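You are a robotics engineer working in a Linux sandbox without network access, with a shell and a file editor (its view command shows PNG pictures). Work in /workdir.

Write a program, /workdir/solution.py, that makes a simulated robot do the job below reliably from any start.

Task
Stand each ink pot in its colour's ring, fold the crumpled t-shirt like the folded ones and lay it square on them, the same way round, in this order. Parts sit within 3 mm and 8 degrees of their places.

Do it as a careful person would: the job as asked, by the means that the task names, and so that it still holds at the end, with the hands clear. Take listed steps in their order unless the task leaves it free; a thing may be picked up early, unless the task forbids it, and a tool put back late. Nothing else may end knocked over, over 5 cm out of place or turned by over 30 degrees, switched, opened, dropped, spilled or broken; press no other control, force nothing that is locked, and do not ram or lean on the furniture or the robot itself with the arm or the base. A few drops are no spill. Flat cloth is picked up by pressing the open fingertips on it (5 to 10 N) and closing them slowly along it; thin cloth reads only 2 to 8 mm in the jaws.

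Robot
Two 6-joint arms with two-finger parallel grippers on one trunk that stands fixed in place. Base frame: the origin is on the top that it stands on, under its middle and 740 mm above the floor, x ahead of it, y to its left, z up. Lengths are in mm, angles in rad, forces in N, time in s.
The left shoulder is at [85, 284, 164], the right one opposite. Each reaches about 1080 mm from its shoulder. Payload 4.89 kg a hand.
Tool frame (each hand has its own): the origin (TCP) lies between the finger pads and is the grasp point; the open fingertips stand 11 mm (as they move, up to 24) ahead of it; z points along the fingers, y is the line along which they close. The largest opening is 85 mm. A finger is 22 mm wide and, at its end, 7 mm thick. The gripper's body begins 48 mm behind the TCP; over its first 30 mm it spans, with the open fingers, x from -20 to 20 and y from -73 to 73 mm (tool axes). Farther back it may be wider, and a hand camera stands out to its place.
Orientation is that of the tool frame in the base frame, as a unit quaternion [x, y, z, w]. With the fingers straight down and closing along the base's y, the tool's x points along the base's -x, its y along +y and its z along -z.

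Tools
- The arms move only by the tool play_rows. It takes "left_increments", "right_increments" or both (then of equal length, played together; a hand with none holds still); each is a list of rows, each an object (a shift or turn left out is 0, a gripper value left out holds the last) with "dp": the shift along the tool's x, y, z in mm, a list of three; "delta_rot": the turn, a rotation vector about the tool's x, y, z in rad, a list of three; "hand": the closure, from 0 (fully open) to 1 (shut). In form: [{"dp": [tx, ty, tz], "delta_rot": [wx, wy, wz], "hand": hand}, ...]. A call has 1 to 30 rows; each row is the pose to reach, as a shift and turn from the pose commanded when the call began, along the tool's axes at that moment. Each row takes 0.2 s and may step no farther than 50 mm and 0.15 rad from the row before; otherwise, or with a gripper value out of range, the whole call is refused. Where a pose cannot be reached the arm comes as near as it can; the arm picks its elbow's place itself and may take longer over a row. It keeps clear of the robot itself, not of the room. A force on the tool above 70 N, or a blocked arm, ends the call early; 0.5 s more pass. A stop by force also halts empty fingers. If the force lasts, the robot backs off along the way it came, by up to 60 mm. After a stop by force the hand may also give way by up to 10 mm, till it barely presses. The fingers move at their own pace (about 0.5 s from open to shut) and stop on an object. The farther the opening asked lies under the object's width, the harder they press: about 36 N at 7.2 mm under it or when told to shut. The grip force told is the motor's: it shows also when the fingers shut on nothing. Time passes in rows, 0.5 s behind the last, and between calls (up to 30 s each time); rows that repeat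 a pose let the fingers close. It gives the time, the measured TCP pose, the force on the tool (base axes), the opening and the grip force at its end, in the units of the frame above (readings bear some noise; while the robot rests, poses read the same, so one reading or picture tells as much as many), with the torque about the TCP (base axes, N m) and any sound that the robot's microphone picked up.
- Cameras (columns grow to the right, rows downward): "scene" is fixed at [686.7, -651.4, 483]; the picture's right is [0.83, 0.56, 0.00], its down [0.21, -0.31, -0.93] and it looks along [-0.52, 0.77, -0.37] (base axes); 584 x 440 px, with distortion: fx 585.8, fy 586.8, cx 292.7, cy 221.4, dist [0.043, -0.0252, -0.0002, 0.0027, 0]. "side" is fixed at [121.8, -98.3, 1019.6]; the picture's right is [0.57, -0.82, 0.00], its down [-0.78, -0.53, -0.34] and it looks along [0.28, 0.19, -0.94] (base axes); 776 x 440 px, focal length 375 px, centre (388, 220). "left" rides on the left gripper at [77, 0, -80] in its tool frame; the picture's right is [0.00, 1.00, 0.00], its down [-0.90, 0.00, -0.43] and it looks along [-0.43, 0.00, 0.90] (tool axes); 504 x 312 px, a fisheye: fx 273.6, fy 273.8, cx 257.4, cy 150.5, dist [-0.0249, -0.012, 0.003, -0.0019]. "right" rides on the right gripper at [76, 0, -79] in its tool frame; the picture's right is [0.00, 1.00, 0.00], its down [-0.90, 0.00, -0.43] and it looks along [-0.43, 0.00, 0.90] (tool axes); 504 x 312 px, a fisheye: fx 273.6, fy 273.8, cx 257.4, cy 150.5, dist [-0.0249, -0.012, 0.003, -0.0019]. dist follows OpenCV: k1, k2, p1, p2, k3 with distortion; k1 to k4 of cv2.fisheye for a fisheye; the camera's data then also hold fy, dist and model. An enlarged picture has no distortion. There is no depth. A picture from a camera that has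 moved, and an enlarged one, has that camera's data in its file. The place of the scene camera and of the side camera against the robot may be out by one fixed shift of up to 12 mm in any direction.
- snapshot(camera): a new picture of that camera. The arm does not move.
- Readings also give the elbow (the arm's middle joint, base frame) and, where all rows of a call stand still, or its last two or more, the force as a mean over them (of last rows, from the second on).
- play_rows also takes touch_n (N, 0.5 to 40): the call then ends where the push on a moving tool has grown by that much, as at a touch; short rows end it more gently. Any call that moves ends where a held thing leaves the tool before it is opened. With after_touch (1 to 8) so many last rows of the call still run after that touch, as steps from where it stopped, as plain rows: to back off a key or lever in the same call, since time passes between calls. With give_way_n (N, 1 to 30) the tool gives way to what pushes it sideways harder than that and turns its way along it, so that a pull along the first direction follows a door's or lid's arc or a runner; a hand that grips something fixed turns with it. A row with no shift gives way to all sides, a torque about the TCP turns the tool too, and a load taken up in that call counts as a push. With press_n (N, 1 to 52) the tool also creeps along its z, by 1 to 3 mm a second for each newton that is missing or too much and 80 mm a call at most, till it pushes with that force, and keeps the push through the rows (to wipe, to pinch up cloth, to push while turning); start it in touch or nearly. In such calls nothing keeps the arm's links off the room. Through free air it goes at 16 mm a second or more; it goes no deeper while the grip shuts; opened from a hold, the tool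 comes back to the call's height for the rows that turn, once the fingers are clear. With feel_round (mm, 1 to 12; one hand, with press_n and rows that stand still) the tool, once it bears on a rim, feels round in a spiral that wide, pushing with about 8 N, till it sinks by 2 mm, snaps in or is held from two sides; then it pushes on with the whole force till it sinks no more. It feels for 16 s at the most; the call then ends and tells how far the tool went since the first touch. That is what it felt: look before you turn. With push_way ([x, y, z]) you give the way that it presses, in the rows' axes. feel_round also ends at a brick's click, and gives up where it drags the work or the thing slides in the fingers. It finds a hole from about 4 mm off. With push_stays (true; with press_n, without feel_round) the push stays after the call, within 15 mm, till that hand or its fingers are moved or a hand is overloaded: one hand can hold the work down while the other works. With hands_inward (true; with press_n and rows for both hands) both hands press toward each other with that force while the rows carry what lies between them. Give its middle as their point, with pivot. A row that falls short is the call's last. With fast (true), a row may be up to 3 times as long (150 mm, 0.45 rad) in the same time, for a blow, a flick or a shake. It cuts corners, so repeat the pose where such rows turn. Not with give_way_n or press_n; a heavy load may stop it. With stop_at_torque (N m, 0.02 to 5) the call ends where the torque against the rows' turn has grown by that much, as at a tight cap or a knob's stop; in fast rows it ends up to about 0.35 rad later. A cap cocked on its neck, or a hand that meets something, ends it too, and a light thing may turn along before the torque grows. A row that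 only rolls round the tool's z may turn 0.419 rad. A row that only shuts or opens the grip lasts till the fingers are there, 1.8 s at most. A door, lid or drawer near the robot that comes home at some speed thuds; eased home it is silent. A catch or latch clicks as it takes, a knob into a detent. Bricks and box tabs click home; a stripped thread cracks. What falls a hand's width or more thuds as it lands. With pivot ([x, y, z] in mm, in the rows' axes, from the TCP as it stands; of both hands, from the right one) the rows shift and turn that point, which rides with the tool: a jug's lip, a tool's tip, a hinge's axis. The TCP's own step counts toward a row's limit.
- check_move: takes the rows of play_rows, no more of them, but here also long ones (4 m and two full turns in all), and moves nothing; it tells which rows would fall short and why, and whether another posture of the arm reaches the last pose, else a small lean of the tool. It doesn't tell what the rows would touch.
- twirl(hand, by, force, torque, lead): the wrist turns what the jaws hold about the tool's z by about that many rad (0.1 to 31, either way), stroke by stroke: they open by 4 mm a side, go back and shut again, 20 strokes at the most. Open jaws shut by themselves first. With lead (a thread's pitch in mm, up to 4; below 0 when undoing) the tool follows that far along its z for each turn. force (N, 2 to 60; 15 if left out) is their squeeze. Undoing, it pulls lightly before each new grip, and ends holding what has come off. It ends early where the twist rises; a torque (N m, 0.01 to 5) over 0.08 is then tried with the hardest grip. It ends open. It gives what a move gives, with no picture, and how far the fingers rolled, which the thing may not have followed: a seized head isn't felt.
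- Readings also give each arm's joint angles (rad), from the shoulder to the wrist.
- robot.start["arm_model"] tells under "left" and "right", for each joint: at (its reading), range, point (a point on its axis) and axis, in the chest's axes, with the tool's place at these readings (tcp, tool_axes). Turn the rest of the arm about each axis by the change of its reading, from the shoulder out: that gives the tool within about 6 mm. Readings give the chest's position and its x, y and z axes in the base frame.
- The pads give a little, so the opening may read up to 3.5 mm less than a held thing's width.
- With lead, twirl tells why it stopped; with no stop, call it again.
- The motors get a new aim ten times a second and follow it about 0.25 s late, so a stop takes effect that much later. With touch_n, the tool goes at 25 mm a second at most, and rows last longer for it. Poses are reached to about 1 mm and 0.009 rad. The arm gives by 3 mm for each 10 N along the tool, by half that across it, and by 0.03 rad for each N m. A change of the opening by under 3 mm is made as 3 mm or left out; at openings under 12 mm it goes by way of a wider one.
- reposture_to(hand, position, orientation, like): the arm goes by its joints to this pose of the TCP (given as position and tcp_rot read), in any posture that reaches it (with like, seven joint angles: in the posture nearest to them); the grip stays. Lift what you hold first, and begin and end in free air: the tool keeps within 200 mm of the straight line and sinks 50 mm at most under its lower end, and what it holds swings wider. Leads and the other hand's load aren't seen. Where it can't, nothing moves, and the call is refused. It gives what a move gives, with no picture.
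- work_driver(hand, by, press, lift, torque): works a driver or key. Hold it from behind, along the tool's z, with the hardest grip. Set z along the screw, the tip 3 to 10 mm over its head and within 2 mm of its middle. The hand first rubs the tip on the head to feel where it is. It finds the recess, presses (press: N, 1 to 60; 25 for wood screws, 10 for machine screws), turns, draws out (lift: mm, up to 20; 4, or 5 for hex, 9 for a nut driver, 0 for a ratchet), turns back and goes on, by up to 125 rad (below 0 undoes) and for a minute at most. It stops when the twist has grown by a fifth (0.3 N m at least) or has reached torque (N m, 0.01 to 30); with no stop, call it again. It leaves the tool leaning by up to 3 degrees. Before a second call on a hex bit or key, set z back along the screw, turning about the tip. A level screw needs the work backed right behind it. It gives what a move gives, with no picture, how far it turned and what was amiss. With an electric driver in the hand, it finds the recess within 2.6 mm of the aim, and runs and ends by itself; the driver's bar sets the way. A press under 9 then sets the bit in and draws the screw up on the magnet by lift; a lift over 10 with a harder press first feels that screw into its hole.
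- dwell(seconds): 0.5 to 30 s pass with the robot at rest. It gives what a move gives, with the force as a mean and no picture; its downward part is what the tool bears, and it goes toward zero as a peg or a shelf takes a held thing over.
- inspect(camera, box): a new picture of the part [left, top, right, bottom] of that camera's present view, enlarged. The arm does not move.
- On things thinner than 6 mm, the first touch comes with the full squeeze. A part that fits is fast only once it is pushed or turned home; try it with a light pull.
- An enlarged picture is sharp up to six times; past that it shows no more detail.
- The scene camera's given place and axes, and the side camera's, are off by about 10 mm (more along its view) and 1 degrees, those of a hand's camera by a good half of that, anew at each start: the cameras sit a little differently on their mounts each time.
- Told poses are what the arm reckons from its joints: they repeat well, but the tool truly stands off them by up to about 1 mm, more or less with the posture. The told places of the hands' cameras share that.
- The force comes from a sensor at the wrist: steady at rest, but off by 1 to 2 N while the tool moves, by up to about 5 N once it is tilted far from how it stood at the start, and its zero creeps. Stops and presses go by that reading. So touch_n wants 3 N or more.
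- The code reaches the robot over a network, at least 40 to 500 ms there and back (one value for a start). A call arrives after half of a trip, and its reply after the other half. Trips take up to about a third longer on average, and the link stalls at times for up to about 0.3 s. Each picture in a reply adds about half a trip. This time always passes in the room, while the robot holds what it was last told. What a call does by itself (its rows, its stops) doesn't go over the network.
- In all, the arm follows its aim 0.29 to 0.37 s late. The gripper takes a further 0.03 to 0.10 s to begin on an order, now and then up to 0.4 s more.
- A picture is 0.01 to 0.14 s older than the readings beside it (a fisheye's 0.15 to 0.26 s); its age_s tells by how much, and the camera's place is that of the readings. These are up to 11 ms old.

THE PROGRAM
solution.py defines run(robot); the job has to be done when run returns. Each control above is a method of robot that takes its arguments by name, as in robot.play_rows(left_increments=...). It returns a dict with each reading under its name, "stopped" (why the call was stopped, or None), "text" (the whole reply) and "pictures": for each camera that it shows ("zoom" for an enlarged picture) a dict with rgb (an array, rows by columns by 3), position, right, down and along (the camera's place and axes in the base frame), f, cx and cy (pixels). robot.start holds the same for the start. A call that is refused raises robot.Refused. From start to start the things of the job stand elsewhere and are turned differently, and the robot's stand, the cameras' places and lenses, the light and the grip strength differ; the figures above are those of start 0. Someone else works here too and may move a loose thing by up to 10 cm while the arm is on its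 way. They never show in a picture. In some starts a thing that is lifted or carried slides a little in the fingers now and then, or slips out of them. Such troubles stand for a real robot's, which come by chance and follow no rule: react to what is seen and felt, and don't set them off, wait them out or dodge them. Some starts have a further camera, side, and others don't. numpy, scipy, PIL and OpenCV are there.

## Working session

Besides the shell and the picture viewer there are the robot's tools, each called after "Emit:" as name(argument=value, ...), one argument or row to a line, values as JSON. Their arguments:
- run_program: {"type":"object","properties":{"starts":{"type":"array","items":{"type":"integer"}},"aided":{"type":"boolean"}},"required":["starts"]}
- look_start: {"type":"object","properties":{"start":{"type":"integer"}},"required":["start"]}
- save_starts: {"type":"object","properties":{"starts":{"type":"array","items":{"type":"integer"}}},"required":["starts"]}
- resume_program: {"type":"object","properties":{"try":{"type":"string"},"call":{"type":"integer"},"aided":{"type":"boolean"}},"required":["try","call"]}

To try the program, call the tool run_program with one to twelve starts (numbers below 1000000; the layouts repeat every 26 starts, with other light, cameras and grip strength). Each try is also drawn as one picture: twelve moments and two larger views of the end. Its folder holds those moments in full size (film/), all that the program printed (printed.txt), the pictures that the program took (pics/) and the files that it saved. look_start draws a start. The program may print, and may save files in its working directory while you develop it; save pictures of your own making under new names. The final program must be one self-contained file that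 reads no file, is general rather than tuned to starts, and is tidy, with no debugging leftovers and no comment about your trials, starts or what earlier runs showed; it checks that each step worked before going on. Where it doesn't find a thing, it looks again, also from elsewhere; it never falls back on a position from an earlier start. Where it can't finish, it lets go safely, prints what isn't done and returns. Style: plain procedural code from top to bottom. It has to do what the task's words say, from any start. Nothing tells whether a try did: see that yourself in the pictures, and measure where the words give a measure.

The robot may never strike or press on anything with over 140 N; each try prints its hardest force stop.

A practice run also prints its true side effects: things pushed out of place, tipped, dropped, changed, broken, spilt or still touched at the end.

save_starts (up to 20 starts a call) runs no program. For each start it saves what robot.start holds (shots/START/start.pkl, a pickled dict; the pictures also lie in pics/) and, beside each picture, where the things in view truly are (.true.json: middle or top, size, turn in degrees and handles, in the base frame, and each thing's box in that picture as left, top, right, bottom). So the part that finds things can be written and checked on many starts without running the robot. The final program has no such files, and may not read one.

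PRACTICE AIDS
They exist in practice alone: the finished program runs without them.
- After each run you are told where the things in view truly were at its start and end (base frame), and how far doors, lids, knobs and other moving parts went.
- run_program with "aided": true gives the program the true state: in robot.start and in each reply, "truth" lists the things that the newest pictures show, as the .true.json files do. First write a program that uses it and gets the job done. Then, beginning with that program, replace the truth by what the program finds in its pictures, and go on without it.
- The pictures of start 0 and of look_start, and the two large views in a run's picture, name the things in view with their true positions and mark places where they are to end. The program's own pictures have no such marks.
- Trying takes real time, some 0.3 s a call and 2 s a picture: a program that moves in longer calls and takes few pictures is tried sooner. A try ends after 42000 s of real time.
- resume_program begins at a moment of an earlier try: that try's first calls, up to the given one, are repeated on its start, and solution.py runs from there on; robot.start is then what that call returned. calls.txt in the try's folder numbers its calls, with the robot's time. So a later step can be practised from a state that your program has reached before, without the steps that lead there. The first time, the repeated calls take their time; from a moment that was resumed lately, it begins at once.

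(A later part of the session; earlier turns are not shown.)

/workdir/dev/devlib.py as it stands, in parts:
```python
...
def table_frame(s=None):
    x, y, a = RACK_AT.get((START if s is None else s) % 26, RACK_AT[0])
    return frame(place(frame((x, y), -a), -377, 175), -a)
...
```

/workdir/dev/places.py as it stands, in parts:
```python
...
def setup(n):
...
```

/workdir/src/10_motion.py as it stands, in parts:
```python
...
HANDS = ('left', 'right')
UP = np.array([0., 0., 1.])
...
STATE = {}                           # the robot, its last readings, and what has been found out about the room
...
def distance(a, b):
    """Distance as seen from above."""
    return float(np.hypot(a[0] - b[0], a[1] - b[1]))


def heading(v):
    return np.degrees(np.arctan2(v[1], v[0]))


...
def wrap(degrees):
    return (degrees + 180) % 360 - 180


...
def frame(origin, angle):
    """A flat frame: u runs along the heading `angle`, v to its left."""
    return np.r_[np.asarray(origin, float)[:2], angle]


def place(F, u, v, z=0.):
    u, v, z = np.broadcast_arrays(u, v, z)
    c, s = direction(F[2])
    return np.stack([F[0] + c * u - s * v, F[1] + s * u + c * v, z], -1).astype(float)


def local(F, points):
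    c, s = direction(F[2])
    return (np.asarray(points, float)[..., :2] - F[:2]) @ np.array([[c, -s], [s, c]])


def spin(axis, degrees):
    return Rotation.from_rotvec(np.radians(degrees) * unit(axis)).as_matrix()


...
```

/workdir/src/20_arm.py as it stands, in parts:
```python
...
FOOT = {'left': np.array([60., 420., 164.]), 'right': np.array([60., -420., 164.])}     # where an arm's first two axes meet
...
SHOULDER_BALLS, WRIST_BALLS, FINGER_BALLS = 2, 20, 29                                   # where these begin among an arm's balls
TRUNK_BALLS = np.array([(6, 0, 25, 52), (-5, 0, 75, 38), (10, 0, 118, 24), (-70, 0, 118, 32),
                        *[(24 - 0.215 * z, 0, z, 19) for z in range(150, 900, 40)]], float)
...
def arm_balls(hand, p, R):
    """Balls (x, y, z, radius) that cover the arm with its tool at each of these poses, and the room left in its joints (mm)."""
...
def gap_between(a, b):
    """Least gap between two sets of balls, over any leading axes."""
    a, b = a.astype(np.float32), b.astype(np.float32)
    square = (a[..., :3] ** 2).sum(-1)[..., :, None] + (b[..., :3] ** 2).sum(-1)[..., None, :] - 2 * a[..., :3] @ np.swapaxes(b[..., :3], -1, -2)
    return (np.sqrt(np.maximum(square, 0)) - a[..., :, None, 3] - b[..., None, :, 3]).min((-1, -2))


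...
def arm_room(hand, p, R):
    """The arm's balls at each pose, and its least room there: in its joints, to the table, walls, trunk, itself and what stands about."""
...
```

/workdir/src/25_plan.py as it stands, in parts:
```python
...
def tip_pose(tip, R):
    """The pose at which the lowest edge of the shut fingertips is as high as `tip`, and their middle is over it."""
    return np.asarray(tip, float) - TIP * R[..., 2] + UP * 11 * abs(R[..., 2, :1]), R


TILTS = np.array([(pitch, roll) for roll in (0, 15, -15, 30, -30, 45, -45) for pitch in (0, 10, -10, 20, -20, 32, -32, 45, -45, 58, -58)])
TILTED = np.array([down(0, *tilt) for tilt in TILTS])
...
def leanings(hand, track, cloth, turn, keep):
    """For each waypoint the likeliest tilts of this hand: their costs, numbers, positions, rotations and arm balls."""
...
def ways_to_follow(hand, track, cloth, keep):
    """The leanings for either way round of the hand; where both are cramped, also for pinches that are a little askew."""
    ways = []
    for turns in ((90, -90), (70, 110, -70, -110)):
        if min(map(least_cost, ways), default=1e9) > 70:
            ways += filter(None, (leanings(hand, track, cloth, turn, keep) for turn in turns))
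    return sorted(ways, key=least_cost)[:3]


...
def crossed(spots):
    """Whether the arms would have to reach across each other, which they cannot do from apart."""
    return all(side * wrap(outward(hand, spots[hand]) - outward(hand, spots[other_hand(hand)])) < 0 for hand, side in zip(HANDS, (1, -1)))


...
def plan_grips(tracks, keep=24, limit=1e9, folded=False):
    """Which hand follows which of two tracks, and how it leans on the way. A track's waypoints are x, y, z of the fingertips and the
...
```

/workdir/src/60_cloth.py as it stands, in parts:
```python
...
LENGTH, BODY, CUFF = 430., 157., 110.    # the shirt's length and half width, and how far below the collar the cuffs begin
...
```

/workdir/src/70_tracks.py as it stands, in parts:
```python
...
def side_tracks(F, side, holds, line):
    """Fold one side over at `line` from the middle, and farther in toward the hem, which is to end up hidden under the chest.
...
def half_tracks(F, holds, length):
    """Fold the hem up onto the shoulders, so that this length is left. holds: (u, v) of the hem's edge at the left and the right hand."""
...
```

```bash
cd /workdir; ls shots | head -50; ls shots/2 shots/2/pics; ls runs | tail -20
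```

```text
0
1
10
11
12
13
14
15
16
17
18
19
2
20
21
22
23
24
25
3
4
5
6
7
8
9
shots/2:
pics
start.pkl

shots/2/pics:
000_left.json
000_left.png
000_left.true.json
000_right.json
000_right.png
000_right.true.json
000_scene.json
000_scene.png
000_scene.true.json
000_side.json
000_side.png
000_side.true.json
041_start273
041_start278
041_start282
041_start283
042_start289
042_start291
042_start292
042_start294
042_start295
042_start296
042_start303
042_start305
042_start306
042_start310
043_start262
043_start291
044_start1
044_start2
044_start27
044_start53
```

```bash
cd /workdir; cat > /tmp/f4.py <<'E'
__name__='x'; exec(open('/workdir/dev/places.py').read()); os.environ['QUIET']='1'
n=int(sys.argv[1]); pinches,home,half=setup(n); T=table_frame(n)
print(fmt(STATE['walls']), T)
def parts(h,p,R):
    balls,room=arm_balls(h,p,R); m=balls[:,2:]; k=balls[:,2:FINGER_BALLS]
    d=dict(joint=room,table=(k[...,2]-k[...,3]).min(1)+12,self=gap_between(balls[:,WRIST_BALLS:],balls[:,:9]),trunk=gap_between(m,TRUNK_BALLS),all=arm_room(h,p,R)[1])
    W={f'wall{j}': ((lambda g: g if n[0] > -.3 else np.minimum(g - 25, np.hypot(np.maximum(g - 72, 0), np.maximum(abs(m[..., 2] - 222) - 25, 0))))(l - m[..., :2] @ n) - m[..., 3]) + 6 for j, (n, l) in enumerate(STATE['walls'])}
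    d.update({k_:v.min(1) for k_,v in W.items()}); d.update({k_+'b':v.argmin(1)+2 for k_,v in W.items()})
    return d
holds = [(20 - LENGTH / 2, BODY - 5), (LENGTH / 2 - CUFF, BODY + 35)]
for f in [(344,-435,-5),(344,-478,-25)]:
    F=frame(place(T,f[0],f[1]),T[2]+f[2]); tr=side_tracks(F,-1,holds,91); print(f,F,'crossed',crossed(dict(left=tr[0][0],right=tr[1][0])))
    for h,t in zip(HANDS,tr):
        x,y,z,c=t[0]; print('  ',h,t[0],distance(t[0],FOOT[h]))
        for turn in (90,-90):
            p,R=tip_pose([x,y,z],spin(UP,c+turn)@TILTED[:11]); P=parts(h,p,R)
            for k in range(11): print('      ',turn,TILTS[k],{a:int(b[k]) for a,b in P.items()})
E
export OMP_NUM_THREADS=1; python3 /tmp/f4.py 2
```

```text
[[[-1.0, 0.0], 235.0], [[-0.7, 0.7], 385.0], [[0.7, 0.7], 1525.4]] [389.2 601.3 -45. ]
(344, -435, -5) [324.8  50.5 -50. ] crossed False
   left [ 93.8 111.2   0.5  40. ] 310.678978595256
       90 [0 0] {'joint': -13, 'table': 71, 'self': 123, 'trunk': 35, 'all': -46, 'wall0': 28, 'wall1': -46, 'wall2': 1137, 'wall0b': 3, 'wall1b': 9, 'wall2b': 11}
       90 [10  0] {'joint': -20, 'table': 72, 'self': 139, 'trunk': 33, 'all': -34, 'wall0': 30, 'wall1': -34, 'wall2': 1144, 'wall0b': 3, 'wall1b': 3, 'wall2b': 11}
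       90 [-10   0] {'joint': -6, 'table': 72, 'self': 84, 'trunk': 40, 'all': -63, 'wall0': 26, 'wall1': -63, 'wall2': 1132, 'wall0b': 3, 'wall1b': 9, 'wall2b': 11}
       90 [20  0] {'joint': -26, 'table': 70, 'self': 158, 'trunk': 31, 'all': -33, 'wall0': 31, 'wall1': -33, 'wall2': 1151, 'wall0b': 3, 'wall1b': 3, 'wall2b': 11}
       90 [-20   0] {'joint': -30, 'table': 70, 'self': 43, 'trunk': 45, 'all': -42, 'wall0': 24, 'wall1': -42, 'wall2': 1138, 'wall0b': 3, 'wall1b': 9, 'wall2b': 11}
       90 [32  0] {'joint': -32, 'table': 58, 'self': 183, 'trunk': 29, 'all': -32, 'wall0': 32, 'wall1': -31, 'wall2': 1161, 'wall0b': 3, 'wall1b': 3, 'wall2b': 11}
       90 [-32   0] {'joint': -73, 'table': 63, 'self': 0, 'trunk': 51, 'all': -73, 'wall0': 20, 'wall1': -44, 'wall2': 1160, 'wall0b': 3, 'wall1b': 3, 'wall2b': 17}
       90 [45  0] {'joint': -39, 'table': 27, 'self': 207, 'trunk': 28, 'all': -39, 'wall0': 32, 'wall1': -30, 'wall2': 1171, 'wall0b': 3, 'wall1b': 3, 'wall2b': 11}
       90 [-45   0] {'joint': -83, 'table': 40, 'self': -77, 'trunk': -24, 'all': -83, 'wall0': 14, 'wall1': -45, 'wall2': 1159, 'wall0b': 3, 'wall1b': 3, 'wall2b': 17}
       90 [58  0] {'joint': -44, 'table': -4, 'self': 208, 'trunk': 27, 'all': -44, 'wall0': 33, 'wall1': -30, 'wall2': 1180, 'wall0b': 3, 'wall1b': 3, 'wall2b': 11}
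       90 [-58   0] {'joint': -40, 'table': 13, 'self': -95, 'trunk': -60, 'all': -95, 'wall0': 10, 'wall1': -54, 'wall2': 1165, 'wall0b': 3, 'wall1b': 3, 'wall2b': 17}
       -90 [0 0] {'joint': 57, 'table': 71, 'self': 94, 'trunk': 35, 'all': -46, 'wall0': 28, 'wall1': -46, 'wall2': 1137, 'wall0b': 3, 'wall1b': 9, 'wall2b': 11}
       -90 [10  0] {'joint': 13, 'table': 72, 'self': 82, 'trunk': 40, 'all': -63, 'wall0': 26, 'wall1': -63, 'wall2': 1132, 'wall0b': 3, 'wall1b': 9, 'wall2b': 11}
       -90 [-10   0] {'joint': 103, 'table': 72, 'self': 112, 'trunk': 33, 'all': -34, 'wall0': 30, 'wall1': -34, 'wall2': 1144, 'wall0b': 3, 'wall1b': 3, 'wall2b': 11}
       -90 [20  0] {'joint': -30, 'table': 70, 'self': 43, 'trunk': 45, 'all': -42, 'wall0': 24, 'wall1': -42, 'wall2': 1138, 'wall0b': 3, 'wall1b': 9, 'wall2b': 11}
       -90 [-20   0] {'joint': 149, 'table': 70, 'self': 134, 'trunk': 31, 'all': -33, 'wall0': 31, 'wall1': -33, 'wall2': 1151, 'wall0b': 3, 'wall1b': 3, 'wall2b': 11}
       -90 [32  0] {'joint': -73, 'table': 58, 'self': 0, 'trunk': 51, 'all': -73, 'wall0': 20, 'wall1': -44, 'wall2': 1160, 'wall0b': 3, 'wall1b': 3, 'wall2b': 17}
       -90 [-32   0] {'joint': 200, 'table': 63, 'self': 163, 'trunk': 29, 'all': -31, 'wall0': 32, 'wall1': -31, 'wall2': 1161, 'wall0b': 3, 'wall1b': 3, 'wall2b': 11}
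       -90 [45  0] {'joint': -83, 'table': 27, 'self': -77, 'trunk': -24, 'all': -83, 'wall0': 14, 'wall1': -45, 'wall2': 1159, 'wall0b': 3, 'wall1b': 3, 'wall2b': 17}
       -90 [-45   0] {'joint': 209, 'table': 40, 'self': 195, 'trunk': 28, 'all': -30, 'wall0': 32, 'wall1': -30, 'wall2': 1171, 'wall0b': 3, 'wall1b': 3, 'wall2b': 11}
       -90 [58  0] {'joint': -40, 'table': -4, 'self': -95, 'trunk': -60, 'all': -95, 'wall0': 10, 'wall1': -54, 'wall2': 1165, 'wall0b': 3, 'wall1b': 3, 'wall2b': 17}
       -90 [-58   0] {'joint': 209, 'table': 13, 'self': 208, 'trunk': 27, 'all': -30, 'wall0': 33, 'wall1': -30, 'wall2': 1180, 'wall0b': 3, 'wall1b': 3, 'wall2b': 11}
   right [ 256.  -144.4    0.5   40. ] 338.1912413421637
       90 [0 0] {'joint': 84, 'table': 71, 'self': 154, 'trunk': 179, 'all': 71, 'wall0': 74, 'wall1': 436, 'wall2': 1380, 'wall0b': 3, 'wall1b': 3, 'wall2b': 26}
       90 [10  0] {'joint': 77, 'table': 72, 'self': 145, 'trunk': 179, 'all': 72, 'wall0': 92, 'wall1': 442, 'wall2': 1381, 'wall0b': 3, 'wall1b': 3, 'wall2b': 26}
       90 [-10   0] {'joint': 97, 'table': 72, 'self': 168, 'trunk': 159, 'all': 57, 'wall0': 57, 'wall1': 433, 'wall2': 1379, 'wall0b': 3, 'wall1b': 3, 'wall2b': 26}
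       90 [20  0] {'joint': 76, 'table': 70, 'self': 136, 'trunk': 174, 'all': 70, 'wall0': 111, 'wall1': 451, 'wall2': 1383, 'wall0b': 3, 'wall1b': 3, 'wall2b': 26}
       90 [-20   0] {'joint': 114, 'table': 70, 'self': 185, 'trunk': 141, 'all': 44, 'wall0': 44, 'wall1': 432, 'wall2': 1378, 'wall0b': 3, 'wall1b': 3, 'wall2b': 26}
       90 [32  0] {'joint': 82, 'table': 58, 'self': 124, 'trunk': 173, 'all': 58, 'wall0': 131, 'wall1': 463, 'wall2': 1384, 'wall0b': 3, 'wall1b': 3, 'wall2b': 26}
       90 [-32   0] {'joint': 138, 'table': 63, 'self': 202, 'trunk': 115, 'all': 32, 'wall0': 32, 'wall1': 396, 'wall2': 1376, 'wall0b': 3, 'wall1b': 21, 'wall2b': 26}
       90 [45  0] {'joint': 97, 'table': 27, 'self': 117, 'trunk': 176, 'all': 27, 'wall0': 148, 'wall1': 474, 'wall2': 1385, 'wall0b': 3, 'wall1b': 3, 'wall2b': 26}
       90 [-45   0] {'joint': 136, 'table': 40, 'self': 208, 'trunk': 73, 'all': 24, 'wall0': 24, 'wall1': 344, 'wall2': 1375, 'wall0b': 3, 'wall1b': 21, 'wall2b': 26}
       90 [58  0] {'joint': 87, 'table': -4, 'self': 118, 'trunk': 179, 'all': -4, 'wall0': 160, 'wall1': 483, 'wall2': 1386, 'wall0b': 3, 'wall1b': 3, 'wall2b': 26}
       90 [-58   0] {'joint': 104, 'table': 13, 'self': 213, 'trunk': 34, 'all': 13, 'wall0': 19, 'wall1': 305, 'wall2': 1374, 'wall0b': 3, 'wall1b': 21, 'wall2b': 26}
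       -90 [0 0] {'joint': 84, 'table': 71, 'self': 154, 'trunk': 160, 'all': 71, 'wall0': 74, 'wall1': 436, 'wall2': 1380, 'wall0b': 3, 'wall1b': 3, 'wall2b': 25}
       -90 [10  0] {'joint': 97, 'table': 72, 'self': 168, 'trunk': 138, 'all': 57, 'wall0': 57, 'wall1': 433, 'wall2': 1379, 'wall0b': 3, 'wall1b': 3, 'wall2b': 25}
       -90 [-10   0] {'joint': 77, 'table': 72, 'self': 145, 'trunk': 179, 'all': 72, 'wall0': 92, 'wall1': 442, 'wall2': 1381, 'wall0b': 3, 'wall1b': 3, 'wall2b': 25}
       -90 [20  0] {'joint': 114, 'table': 70, 'self': 185, 'trunk': 117, 'all': 44, 'wall0': 44, 'wall1': 432, 'wall2': 1378, 'wall0b': 3, 'wall1b': 3, 'wall2b': 25}
       -90 [-20   0] {'joint': 76, 'table': 70, 'self': 136, 'trunk': 174, 'all': 70, 'wall0': 111, 'wall1': 451, 'wall2': 1383, 'wall0b': 3, 'wall1b': 3, 'wall2b': 25}
       -90 [32  0] {'joint': 138, 'table': 58, 'self': 202, 'trunk': 97, 'all': 32, 'wall0': 32, 'wall1': 396, 'wall2': 1376, 'wall0b': 3, 'wall1b': 21, 'wall2b': 25}
       -90 [-32   0] {'joint': 82, 'table': 63, 'self': 124, 'trunk': 173, 'all': 63, 'wall0': 131, 'wall1': 463, 'wall2': 1384, 'wall0b': 3, 'wall1b': 3, 'wall2b': 25}
       -90 [45  0] {'joint': 136, 'table': 27, 'self': 208, 'trunk': 73, 'all': 24, 'wall0': 24, 'wall1': 344, 'wall2': 1375, 'wall0b': 3, 'wall1b': 21, 'wall2b': 25}
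       -90 [-45   0] {'joint': 97, 'table': 40, 'self': 117, 'trunk': 176, 'all': 40, 'wall0': 148, 'wall1': 474, 'wall2': 1385, 'wall0b': 3, 'wall1b': 3, 'wall2b': 25}
       -90 [58  0] {'joint': 104, 'table': -4, 'self': 213, 'trunk': 34, 'all': -4, 'wall0': 19, 'wall1': 305, 'wall2': 1374, 'wall0b': 3, 'wall1b': 21, 'wall2b': 25}
       -90 [-58   0] {'joint': 121, 'table': 13, 'self': 118, 'trunk': 179, 'all': 13, 'wall0': 160, 'wall1': 483, 'wall2': 1386, 'wall0b': 3, 'wall1b': 3, 'wall2b': 25}
(344, -478, -25) [294.4  20.1 -70. ] crossed False
   left [ 98.  156.1   0.5  20. ] 266.6054188520291
       90 [0 0] {'joint': 16, 'table': 71, 'self': 78, 'trunk': 82, 'all': -94, 'wall0': 0, 'wall1': -94, 'wall2': 1134, 'wall0b': 9, 'wall1b': 9, 'wall2b': 11}
       90 [10  0] {'joint': 21, 'table': 72, 'self': 102, 'trunk': 72, 'all': -56, 'wall0': 27, 'wall1': -56, 'wall2': 1136, 'wall0b': 9, 'wall1b': 9, 'wall2b': 11}
       90 [-10   0] {'joint': -35, 'table': 72, 'self': 31, 'trunk': 93, 'all': -135, 'wall0': -33, 'wall1': -135, 'wall2': 1136, 'wall0b': 9, 'wall1b': 9, 'wall2b': 17}
       90 [20  0] {'joint': 7, 'table': 70, 'self': 127, 'trunk': 62, 'all': -33, 'wall0': 30, 'wall1': -33, 'wall2': 1145, 'wall0b': 3, 'wall1b': 3, 'wall2b': 11}
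       90 [-20   0] {'joint': -85, 'table': 70, 'self': -22, 'trunk': 103, 'all': -187, 'wall0': -90, 'wall1': -187, 'wall2': 1131, 'wall0b': 9, 'wall1b': 10, 'wall2b': 17}
       90 [32  0] {'joint': -6, 'table': 58, 'self': 156, 'trunk': 51, 'all': -36, 'wall0': 28, 'wall1': -36, 'wall2': 1159, 'wall0b': 3, 'wall1b': 3, 'wall2b': 11}
       90 [-32   0] {'joint': -62, 'table': -155, 'self': -84, 'trunk': 107, 'all': -213, 'wall0': -163, 'wall1': -213, 'wall2': 1175, 'wall0b': 9, 'wall1b': 11, 'wall2b': 17}
       90 [45  0] {'joint': -19, 'table': 27, 'self': 170, 'trunk': 39, 'all': -38, 'wall0': 26, 'wall1': -38, 'wall2': 1177, 'wall0b': 3, 'wall1b': 3, 'wall2b': 11}
       90 [-45   0] {'joint': -82, 'table': -315, 'self': -88, 'trunk': 109, 'all': -315, 'wall0': 55, 'wall1': -29, 'wall2': 1119, 'wall0b': 9, 'wall1b': 17, 'wall2b': 17}
       90 [58  0] {'joint': -31, 'table': -4, 'self': 172, 'trunk': 30, 'all': -39, 'wall0': 25, 'wall1': -39, 'wall2': 1194, 'wall0b': 3, 'wall1b': 3, 'wall2b': 2}
       90 [-58   0] {'joint': -108, 'table': -235, 'self': -95, 'trunk': 110, 'all': -235, 'wall0': 50, 'wall1': -8, 'wall2': 1065, 'wall0b': 3, 'wall1b': 3, 'wall2b': 17}
       -90 [0 0] {'joint': 16, 'table': 71, 'self': 53, 'trunk': 82, 'all': -94, 'wall0': 0, 'wall1': -94, 'wall2': 1134, 'wall0b': 9, 'wall1b': 9, 'wall2b': 11}
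       -90 [10  0] {'joint': -35, 'table': 72, 'self': 31, 'trunk': 93, 'all': -135, 'wall0': -33, 'wall1': -135, 'wall2': 1136, 'wall0b': 9, 'wall1b': 9, 'wall2b': 17}
       -90 [-10   0] {'joint': 67, 'table': 72, 'self': 77, 'trunk': 72, 'all': -56, 'wall0': 27, 'wall1': -56, 'wall2': 1136, 'wall0b': 9, 'wall1b': 9, 'wall2b': 11}
       -90 [20  0] {'joint': -85, 'table': 70, 'self': -22, 'trunk': 103, 'all': -187, 'wall0': -90, 'wall1': -187, 'wall2': 1131, 'wall0b': 9, 'wall1b': 10, 'wall2b': 17}
       -90 [-20   0] {'joint': 116, 'table': 70, 'self': 104, 'trunk': 62, 'all': -33, 'wall0': 30, 'wall1': -33, 'wall2': 1145, 'wall0b': 3, 'wall1b': 3, 'wall2b': 11}
       -90 [32  0] {'joint': -62, 'table': -155, 'self': -84, 'trunk': 107, 'all': -213, 'wall0': -163, 'wall1': -213, 'wall2': 1175, 'wall0b': 9, 'wall1b': 11, 'wall2b': 17}
       -90 [-32   0] {'joint': 171, 'table': 63, 'self': 137, 'trunk': 51, 'all': -36, 'wall0': 28, 'wall1': -36, 'wall2': 1159, 'wall0b': 3, 'wall1b': 3, 'wall2b': 11}
       -90 [45  0] {'joint': -82, 'table': -315, 'self': -88, 'trunk': 109, 'all': -315, 'wall0': 55, 'wall1': -29, 'wall2': 1119, 'wall0b': 9, 'wall1b': 17, 'wall2b': 17}
       -90 [-45   0] {'joint': 207, 'table': 40, 'self': 170, 'trunk': 39, 'all': -38, 'wall0': 26, 'wall1': -38, 'wall2': 1177, 'wall0b': 3, 'wall1b': 3, 'wall2b': 11}
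       -90 [58  0] {'joint': -108, 'table': -235, 'self': -95, 'trunk': 110, 'all': -235, 'wall0': 50, 'wall1': -8, 'wall2': 1065, 'wall0b': 3, 'wall1b': 3, 'wall2b': 17}
       -90 [-58   0] {'joint': 207, 'table': 13, 'self': 172, 'trunk': 30, 'all': -39, 'wall0': 25, 'wall1': -39, 'wall2': 1194, 'wall0b': 3, 'wall1b': 3, 'wall2b': 2}
   right [ 163.1 -139.5    0.5   20. ] 298.86517510428445
       90 [0 0] {'joint': 46, 'table': 71, 'self': 114, 'trunk': 112, 'all': 42, 'wall0': 42, 'wall1': 432, 'wall2': 1447, 'wall0b': 9, 'wall1b': 3, 'wall2b': 26}
       90 [10  0] {'joint': 11, 'table': 72, 'self': 78, 'trunk': 130, 'all': 11, 'wall0': 24, 'wall1': 435, 'wall2': 1453, 'wall0b': 9, 'wall1b': 3, 'wall2b': 26}
       90 [-10   0] {'joint': 85, 'table': 72, 'self': 152, 'trunk': 94, 'all': 37, 'wall0': 37, 'wall1': 433, 'wall2': 1441, 'wall0b': 3, 'wall1b': 3, 'wall2b': 26}
       90 [20  0] {'joint': -19, 'table': 70, 'self': 44, 'trunk': 136, 'all': -19, 'wall0': 6, 'wall1': 420, 'wall2': 1459, 'wall0b': 9, 'wall1b': 9, 'wall2b': 26}
       90 [-20   0] {'joint': 124, 'table': 70, 'self': 173, 'trunk': 77, 'all': 29, 'wall0': 29, 'wall1': 393, 'wall2': 1422, 'wall0b': 3, 'wall1b': 21, 'wall2b': 21}
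       90 [32  0] {'joint': -43, 'table': 58, 'self': 11, 'trunk': 138, 'all': -43, 'wall0': -5, 'wall1': 380, 'wall2': 1465, 'wall0b': 9, 'wall1b': 9, 'wall2b': 26}
       90 [-32   0] {'joint': 171, 'table': 63, 'self': 196, 'trunk': 59, 'all': 22, 'wall0': 22, 'wall1': 341, 'wall2': 1398, 'wall0b': 3, 'wall1b': 21, 'wall2b': 21}
       90 [45  0] {'joint': -54, 'table': 27, 'self': -11, 'trunk': 125, 'all': -54, 'wall0': 26, 'wall1': 371, 'wall2': 1471, 'wall0b': 10, 'wall1b': 9, 'wall2b': 26}
       90 [-45   0] {'joint': 174, 'table': 40, 'self': 200, 'trunk': 41, 'all': 18, 'wall0': 18, 'wall1': 294, 'wall2': 1376, 'wall0b': 3, 'wall1b': 21, 'wall2b': 21}
       90 [58  0] {'joint': -56, 'table': -4, 'self': -18, 'trunk': 141, 'all': -56, 'wall0': 139, 'wall1': 475, 'wall2': 1476, 'wall0b': 11, 'wall1b': 9, 'wall2b': 26}
       90 [-58   0] {'joint': 164, 'table': 13, 'self': 202, 'trunk': 27, 'all': 13, 'wall0': 15, 'wall1': 258, 'wall2': 1357, 'wall0b': 3, 'wall1b': 21, 'wall2b': 17}
       -90 [0 0] {'joint': 46, 'table': 71, 'self': 114, 'trunk': 92, 'all': 42, 'wall0': 42, 'wall1': 432, 'wall2': 1447, 'wall0b': 9, 'wall1b': 3, 'wall2b': 25}
       -90 [10  0] {'joint': 85, 'table': 72, 'self': 152, 'trunk': 78, 'all': 37, 'wall0': 37, 'wall1': 424, 'wall2': 1441, 'wall0b': 3, 'wall1b': 27, 'wall2b': 25}
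       -90 [-10   0] {'joint': 11, 'table': 72, 'self': 78, 'trunk': 111, 'all': 11, 'wall0': 24, 'wall1': 435, 'wall2': 1453, 'wall0b': 9, 'wall1b': 3, 'wall2b': 25}
       -90 [20  0] {'joint': 124, 'table': 70, 'self': 177, 'trunk': 62, 'all': 29, 'wall0': 29, 'wall1': 393, 'wall2': 1422, 'wall0b': 3, 'wall1b': 21, 'wall2b': 21}
       -90 [-20   0] {'joint': -19, 'table': 70, 'self': 44, 'trunk': 132, 'all': -19, 'wall0': 6, 'wall1': 420, 'wall2': 1459, 'wall0b': 9, 'wall1b': 9, 'wall2b': 25}
       -90 [32  0] {'joint': 160, 'table': 58, 'self': 198, 'trunk': 44, 'all': 22, 'wall0': 22, 'wall1': 341, 'wall2': 1398, 'wall0b': 3, 'wall1b': 21, 'wall2b': 21}
       -90 [-32   0] {'joint': -43, 'table': 63, 'self': 11, 'trunk': 138, 'all': -43, 'wall0': -5, 'wall1': 380, 'wall2': 1465, 'wall0b': 9, 'wall1b': 9, 'wall2b': 25}
       -90 [45  0] {'joint': 111, 'table': 27, 'self': 200, 'trunk': 32, 'all': 18, 'wall0': 18, 'wall1': 294, 'wall2': 1376, 'wall0b': 3, 'wall1b': 21, 'wall2b': 21}
       -90 [-45   0] {'joint': -54, 'table': 40, 'self': -11, 'trunk': 125, 'all': -54, 'wall0': 26, 'wall1': 371, 'wall2': 1471, 'wall0b': 10, 'wall1b': 9, 'wall2b': 25}
       -90 [58  0] {'joint': 63, 'table': -4, 'self': 202, 'trunk': 27, 'all': -4, 'wall0': 15, 'wall1': 258, 'wall2': 1357, 'wall0b': 3, 'wall1b': 21, 'wall2b': 17}
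       -90 [-58   0] {'joint': -56, 'table': 13, 'self': -18, 'trunk': 141, 'all': -56, 'wall0': 139, 'wall1': 475, 'wall2': 1476, 'wall0b': 11, 'wall1b': 9, 'wall2b': 25}
```

View /workdir/shots/2/pics/000_scene.png

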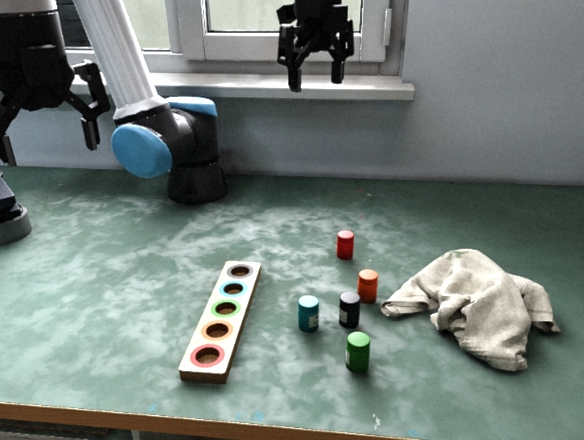

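View /workdir/shots/2/pics/000_side.png

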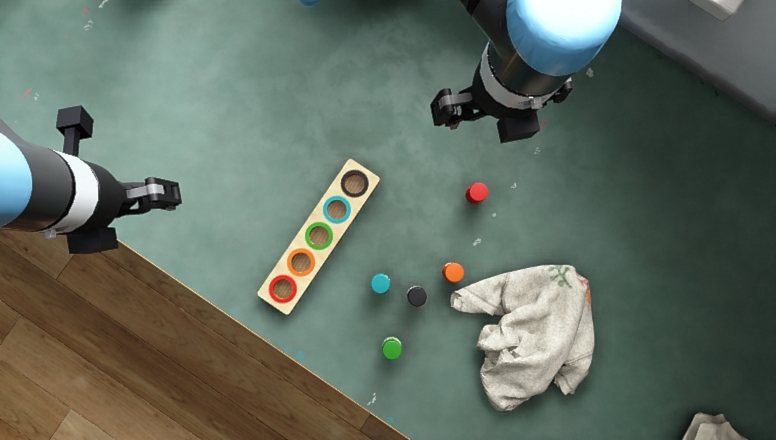

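```bash
cd /workdir; python3 - <<'E'
import re
p='src/25_plan.py'; s=open(p).read()
old='''    """The leanings for either way round of the hand; where both are cramped, also for pinches that are a little askew."""
    ways = []
    for turns in ((90, -90), (70, 110, -70, -110)):
        if min(map(least_cost, ways), default=1e9) > 70:
            ways += filter(None, (leanings(hand, track, cloth, turn, keep) for turn in turns))
'''
new='''    """The leanings for either way round of the hand; where both are cramped, also for pinches that are more and more askew."""
    ways = []
    for askew, bearable in ((0, 0), (20, 70), (45, 700), (65, 700)):
        if min(map(least_cost, ways), default=1e9) > bearable:
            ways += filter(None, (leanings(hand, track, cloth, turn, keep) for turn in sorted({90 - askew, 90 + askew, askew - 90, -90 - askew})))
'''
assert old in s; open(p,'w').write(s.replace(old,new))
E
cat /tmp/f1.py; cat dev/env.py; export OMP_NUM_THREADS=1; time python3 /tmp/f1.py 2
```

```text
__name__='x'; exec(open('/workdir/dev/places.py').read()); os.environ['QUIET']='1'
def twist(plan):
    out=[]
    for a,b in zip(plan['left'],plan['right']):
        d=unit(a[0]+TIP*a[1][:,2]-b[0]-TIP*b[1][:,2]); out.append([np.degrees(np.arcsin(R[:,2]@d)) for _,R in (a,b)])
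    return np.array(out)
for n in map(int,sys.argv[1:]):
    t0=time.time(); pinches,home,half=setup(n); T=table_frame(n); tt=lambda F:np.r_[local(T,F),wrap(F[2]-T[2])].round().tolist()
    berth=berth_of(home,half); print(n,'berth',tt(berth),far_reach(berth),'pinches',[tt(p) for p in pinches],[round(far_reach(p)) for p in pinches])
    if min(map(far_reach,pinches))>1000:
        k=int(far_reach(pinches[1])<far_reach(pinches[0])); goal=passing_place(pinches[k]); tr=passing_tracks(pinches[k],1-2*k,goal)
        pinches[k]=np.delete(tr[0][-1],2); print('  pass',k,tt(pinches[k]),far_reach(goal),rooms(tr))
    B=list(STATE['blocks']); os.environ['QUIET']=''
    away=heading(home[:2]-berth[:2]); sliding(np.linspace(frame(home,away),frame(berth,away),8),36-half[1],42,(0,15,-15,30,-30),(20,30,38,45,52))
    start=facing(berth,home); sliding(np.vstack([frame(place(start,-25,0),start[2]),np.linspace(start,frame(home,start[2]),8)]),-half[1]-12,3,(0,),(35,28,42,48))
    STATE['blocks']=B; os.environ['QUIET']='1'
    try: swung,flat=choose_places(pinches,berth,half,42.)
    except GiveUp as e: print(n,'GIVEUP',e); continue
    t1=time.time()-t0; hem=[place(swung,SWUNG_HEM,s*152)[:2] for s in (1,-1)]; holds=[(20-215,152),(110,192)]
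    pk=packet_tracks(flat,berth,half,42.); t=twist(plan_grips(pk,folded=True)[1])
    print('  ',tt(swung),tt(flat),[rooms(t) for t in (sleeve_tracks(pinches,swung),hem_tracks(hem,flat),side_tracks(flat,1,holds,91),side_tracks(flat,-1,holds,91),half_tracks(frame(place(flat,215,0),flat[2]),[(-438,66),(-438,-66)],218),pk)],int(t1),(t[-7:]-t[0]).T.round().astype(int).tolist(),flush=True)
"exec this: loads src + devlib into the caller's globals, logs to stdout"
import os,sys,glob,pickle
os.makedirs('/tmp/e_start0',exist_ok=True); os.chdir('/tmp/e_start0')
for f in sorted(glob.glob('/workdir/src/[0-9]*.py'))+['/workdir/dev/devlib.py']: exec(compile(open(f).read(),f,'exec'))
sys.path.insert(0,'/workdir/dev'); from mont import mont
def log(*a):
    if not os.environ.get('QUIET'): print(*[fmt(x) for x in a])
def fresh(s):
    global START; START=s
    STATE.clear(); st=pickle.load(open(f'/workdir/shots/{s%26}/start.pkl','rb'))
    STATE.update(reading=st, walls=[], blocks=[], gains={}, mount={h: np.zeros(6) for h in HANDS}); return true_room(s)
def pics(pattern):
    return [pickle.load(open(f,'rb'))+(f,) for f in sorted(glob.glob('/workdir/runs/'+pattern))]
def show(ims,cols,labs=None,name='a'): mont([np.clip(i,0,255).astype(np.uint8) for i in ims],cols,f'/workdir/view/{name}.png',labs or ['']*len(ims))
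np.set_printoptions(precision=1,suppress=True,linewidth=170)
import json
def raw_pics(run, kinds=('left','right','zoom'), first=0, last=9999):
    "pictures of a release run, as take() gives them (mount ignored)"
    out={}; hand='left'; a=np.radians(25.5); M=np.array([[0,1,0],[-np.cos(a),0,-np.sin(a)],[-np.sin(a),0,np.cos(a)]]); lastpos={}
    for f in sorted(glob.glob(f'/workdir/runs/{run}/pics/*.json')):
        n,kind=os.path.basename(f)[:-5].split('_'); n=int(n)
        if n==0 or kind not in ('left','right','zoom'): continue
        p={k:(np.array(v) if isinstance(v,list) else v) for k,v in json.load(open(f)).items()}
        if not (n<=3 or first<=n<=last and kind in kinds): continue
        p['rgb']=cv2.imread(f[:-5]+'.png')[:,:,::-1].copy()
        if kind!='zoom':
            hand=kind; R=Rotation.from_matrix(np.c_[p['right'],p['down'],p['along']]@M).as_matrix(); p['tool']=(p['position']-R@[76.5,0,-79.5],R); p['hand']=hand
            o=other_hand(hand); STATE['reading']=dict(STATE['reading'])
            for h,(q,r) in ((hand,p['tool']),(o,rest_pose(o))): STATE['reading'].update({h+'_position':q,h+'_tcp_rot':Rotation.from_matrix(r).as_quat()})
            p['clear']=finger_mask(p,85)&arm_mask(p)
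        else: p['hand']=os.environ.get('ZH','left'); p['clear']=np.ones(p['rgb'].shape[:2],np.uint8)
        out[n]=balanced(p)
    return out
2 berth [371.0, 75.0, -179.0] 1036.7587234451535 pinches [[336.0, 319.0, -83.0], [325.0, 96.0, 58.0]] [1283, 1064]
  pass 1 [346.0, -40.0, 9.0] 925.7108252370109 (0, 54)
sliding left 21.0 52.6 [[1029.1, 733.0, 67.7, 30.1, 18.1, -44.9, -35.1], [659.6, 348.0, 68.3, 16.7, 10.0, -53.6, -19.5]]
sliding left 50.0 18.9 [[608.1, 291.6, 29.4, 18.6, 19.2, -50.3, 26.8], [998.9, 696.2, 29.0, 22.7, 23.5, -46.7, 32.7]]
   [387.0, -456.0, -5.0] [344.0, -499.0, -25.0] [(86, 28), (207, 23), (47, 26), (521, 13), (302, 19), (176, 21)] 57 [[29, 29, 29, 39, 50, 50, 50], [35, 35, 35, 23, 25, 25, 25]]
real	1m1.733s
user	1m0.625s
sys	0m0.581s
```

```bash
cd /workdir; cat >> /tmp/f1.py <<'E'
    for name,tr in (('side-1',side_tracks(flat,-1,holds,91)),('half',half_tracks(frame(place(flat,215,0),flat[2]),[(-438,66),(-438,-66)],218))):
        c,plan=plan_grips(tr)
        for h,v in plan.items(): print('   ',name,h,[(local(T,p).round().astype(int).tolist(),int(wrap(heading(R[:,1])-flat[2])),int(np.degrees(np.arccos(-R[2,2])))) for p,R in v])
E
export OMP_NUM_THREADS=1; time python3 /tmp/f1.py 12 11
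```

```text
12 berth [372.0, 40.0, -179.0] 1051.1001760795305 pinches [[320.0, 343.0, -65.0], [377.0, 128.0, 76.0]] [1359, 1138]
  pass 1 [394.0, -43.0, 6.0] 966.4348335426349 (0, 54)
sliding left 35.0 38.8 [[1060.6, 765.9, 65.4, 38.5, 23.1, -35.1, -44.9], [670.3, 357.8, 68.3, 16.7, 10.0, -53.6, -19.5]]
sliding left 77.2 16.1 [[618.8, 301.4, 29.4, 18.6, 19.2, -50.3, 26.8], [1032.3, 729.6, 28.2, 26.5, 27.4, -42.4, 38.1]]
   [387.0, -463.0, -5.0] [334.0, -474.0, -25.0] [(95, 27), (98, 27), (31, 27), (366, 15), (380, 18), (79, 26)] 83 [[26, 25, 25, 36, 35, 35, 35], [37, 24, 24, 26, 13, 13, 13]]
    side-1 left [([115, -511], 135, 45), ([118, -492], 145, 46), ([128, -472], 145, 46), ([137, -452], 145, 46), ([142, -440], 145, 46), ([153, -418], 145, 46)]
    side-1 right [([355, -680], 90, 10), ([371, -655], 90, 0), ([389, -616], 90, 0), ([408, -576], 90, 0), ([418, -553], 90, 0), ([429, -530], 90, 0)]
    half left [([186, -315], 160, 45), ([213, -327], 160, 45), ([239, -339], 160, 45), ([293, -367], 168, 35), ([354, -396], 168, 35), ([411, -421], 177, 42), ([467, -448], -172, 53), ([489, -458], -172, 53), ([511, -468], -172, 53), ([564, -489], -177, 52)]
    half right [([122, -439], 0, 20), ([152, -458], -2, 17), ([178, -470], -2, 17), ([238, -502], 0, 15), ([300, -531], 0, 15), ([356, -557], 0, 0), ([412, -583], 0, 15), ([434, -593], 0, 15), ([456, -604], 0, 15), ([496, -622], 0, 30)]
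11 berth [371.0, 75.0, -179.0] 1036.7587234451535 pinches [[237.0, 342.0, -54.0], [334.0, 142.0, 87.0]] [1321, 1108]
  pass 1 [360.0, -40.0, 8.0] 923.5190888050604 (0, 53)
sliding left 21.0 52.6 [[1029.1, 733.0, 67.7, 30.1, 18.1, -44.9, -35.1], [659.6, 348.0, 68.3, 16.7, 10.0, -53.6, -19.5]]
sliding left 50.0 18.9 [[608.1, 291.6, 29.4, 18.6, 19.2, -50.3, 26.8], [998.9, 696.2, 29.0, 22.7, 23.5, -46.7, 32.7]]
   [387.0, -456.0, -5.0] [344.0, -499.0, -25.0] [(88, 28), (207, 23), (47, 26), (521, 13), (302, 19), (176, 21)] 62 [[29, 29, 29, 39, 50, 50, 50], [35, 35, 35, 23, 25, 25, 25]]
    side-1 left [([122, -531], 155, 45), ([124, -513], 165, 46), ([133, -493], 165, 46), ([143, -473], 165, 46), ([148, -461], 165, 46), ([159, -439], 165, 46)]
    side-1 right [([362, -703], 90, 20), ([374, -677], 90, 20), ([396, -639], 90, 10), ([415, -599], 90, 10), ([425, -576], 90, 10), ([436, -553], 90, 10)]
    half left [([190, -340], -180, 32), ([217, -352], -180, 32), ([243, -365], -180, 32), ([304, -393], -180, 32), ([360, -420], -171, 35), ([417, -444], -157, 52), ([480, -470], -153, 62), ([502, -480], -153, 62), ([524, -490], -153, 62), ([570, -512], -153, 62)]
    half right [([131, -467], -180, 10), ([163, -482], 177, 17), ([189, -495], 177, 17), ([251, -523], 177, 17), ([312, -552], 177, 17), ([368, -578], -180, 10), ([430, -607], -180, 10), ([452, -617], -180, 10), ([474, -627], -180, 10), ([519, -648], -180, 10)]
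real	2m34.226s
user	2m27.519s
sys	0m1.368s
```

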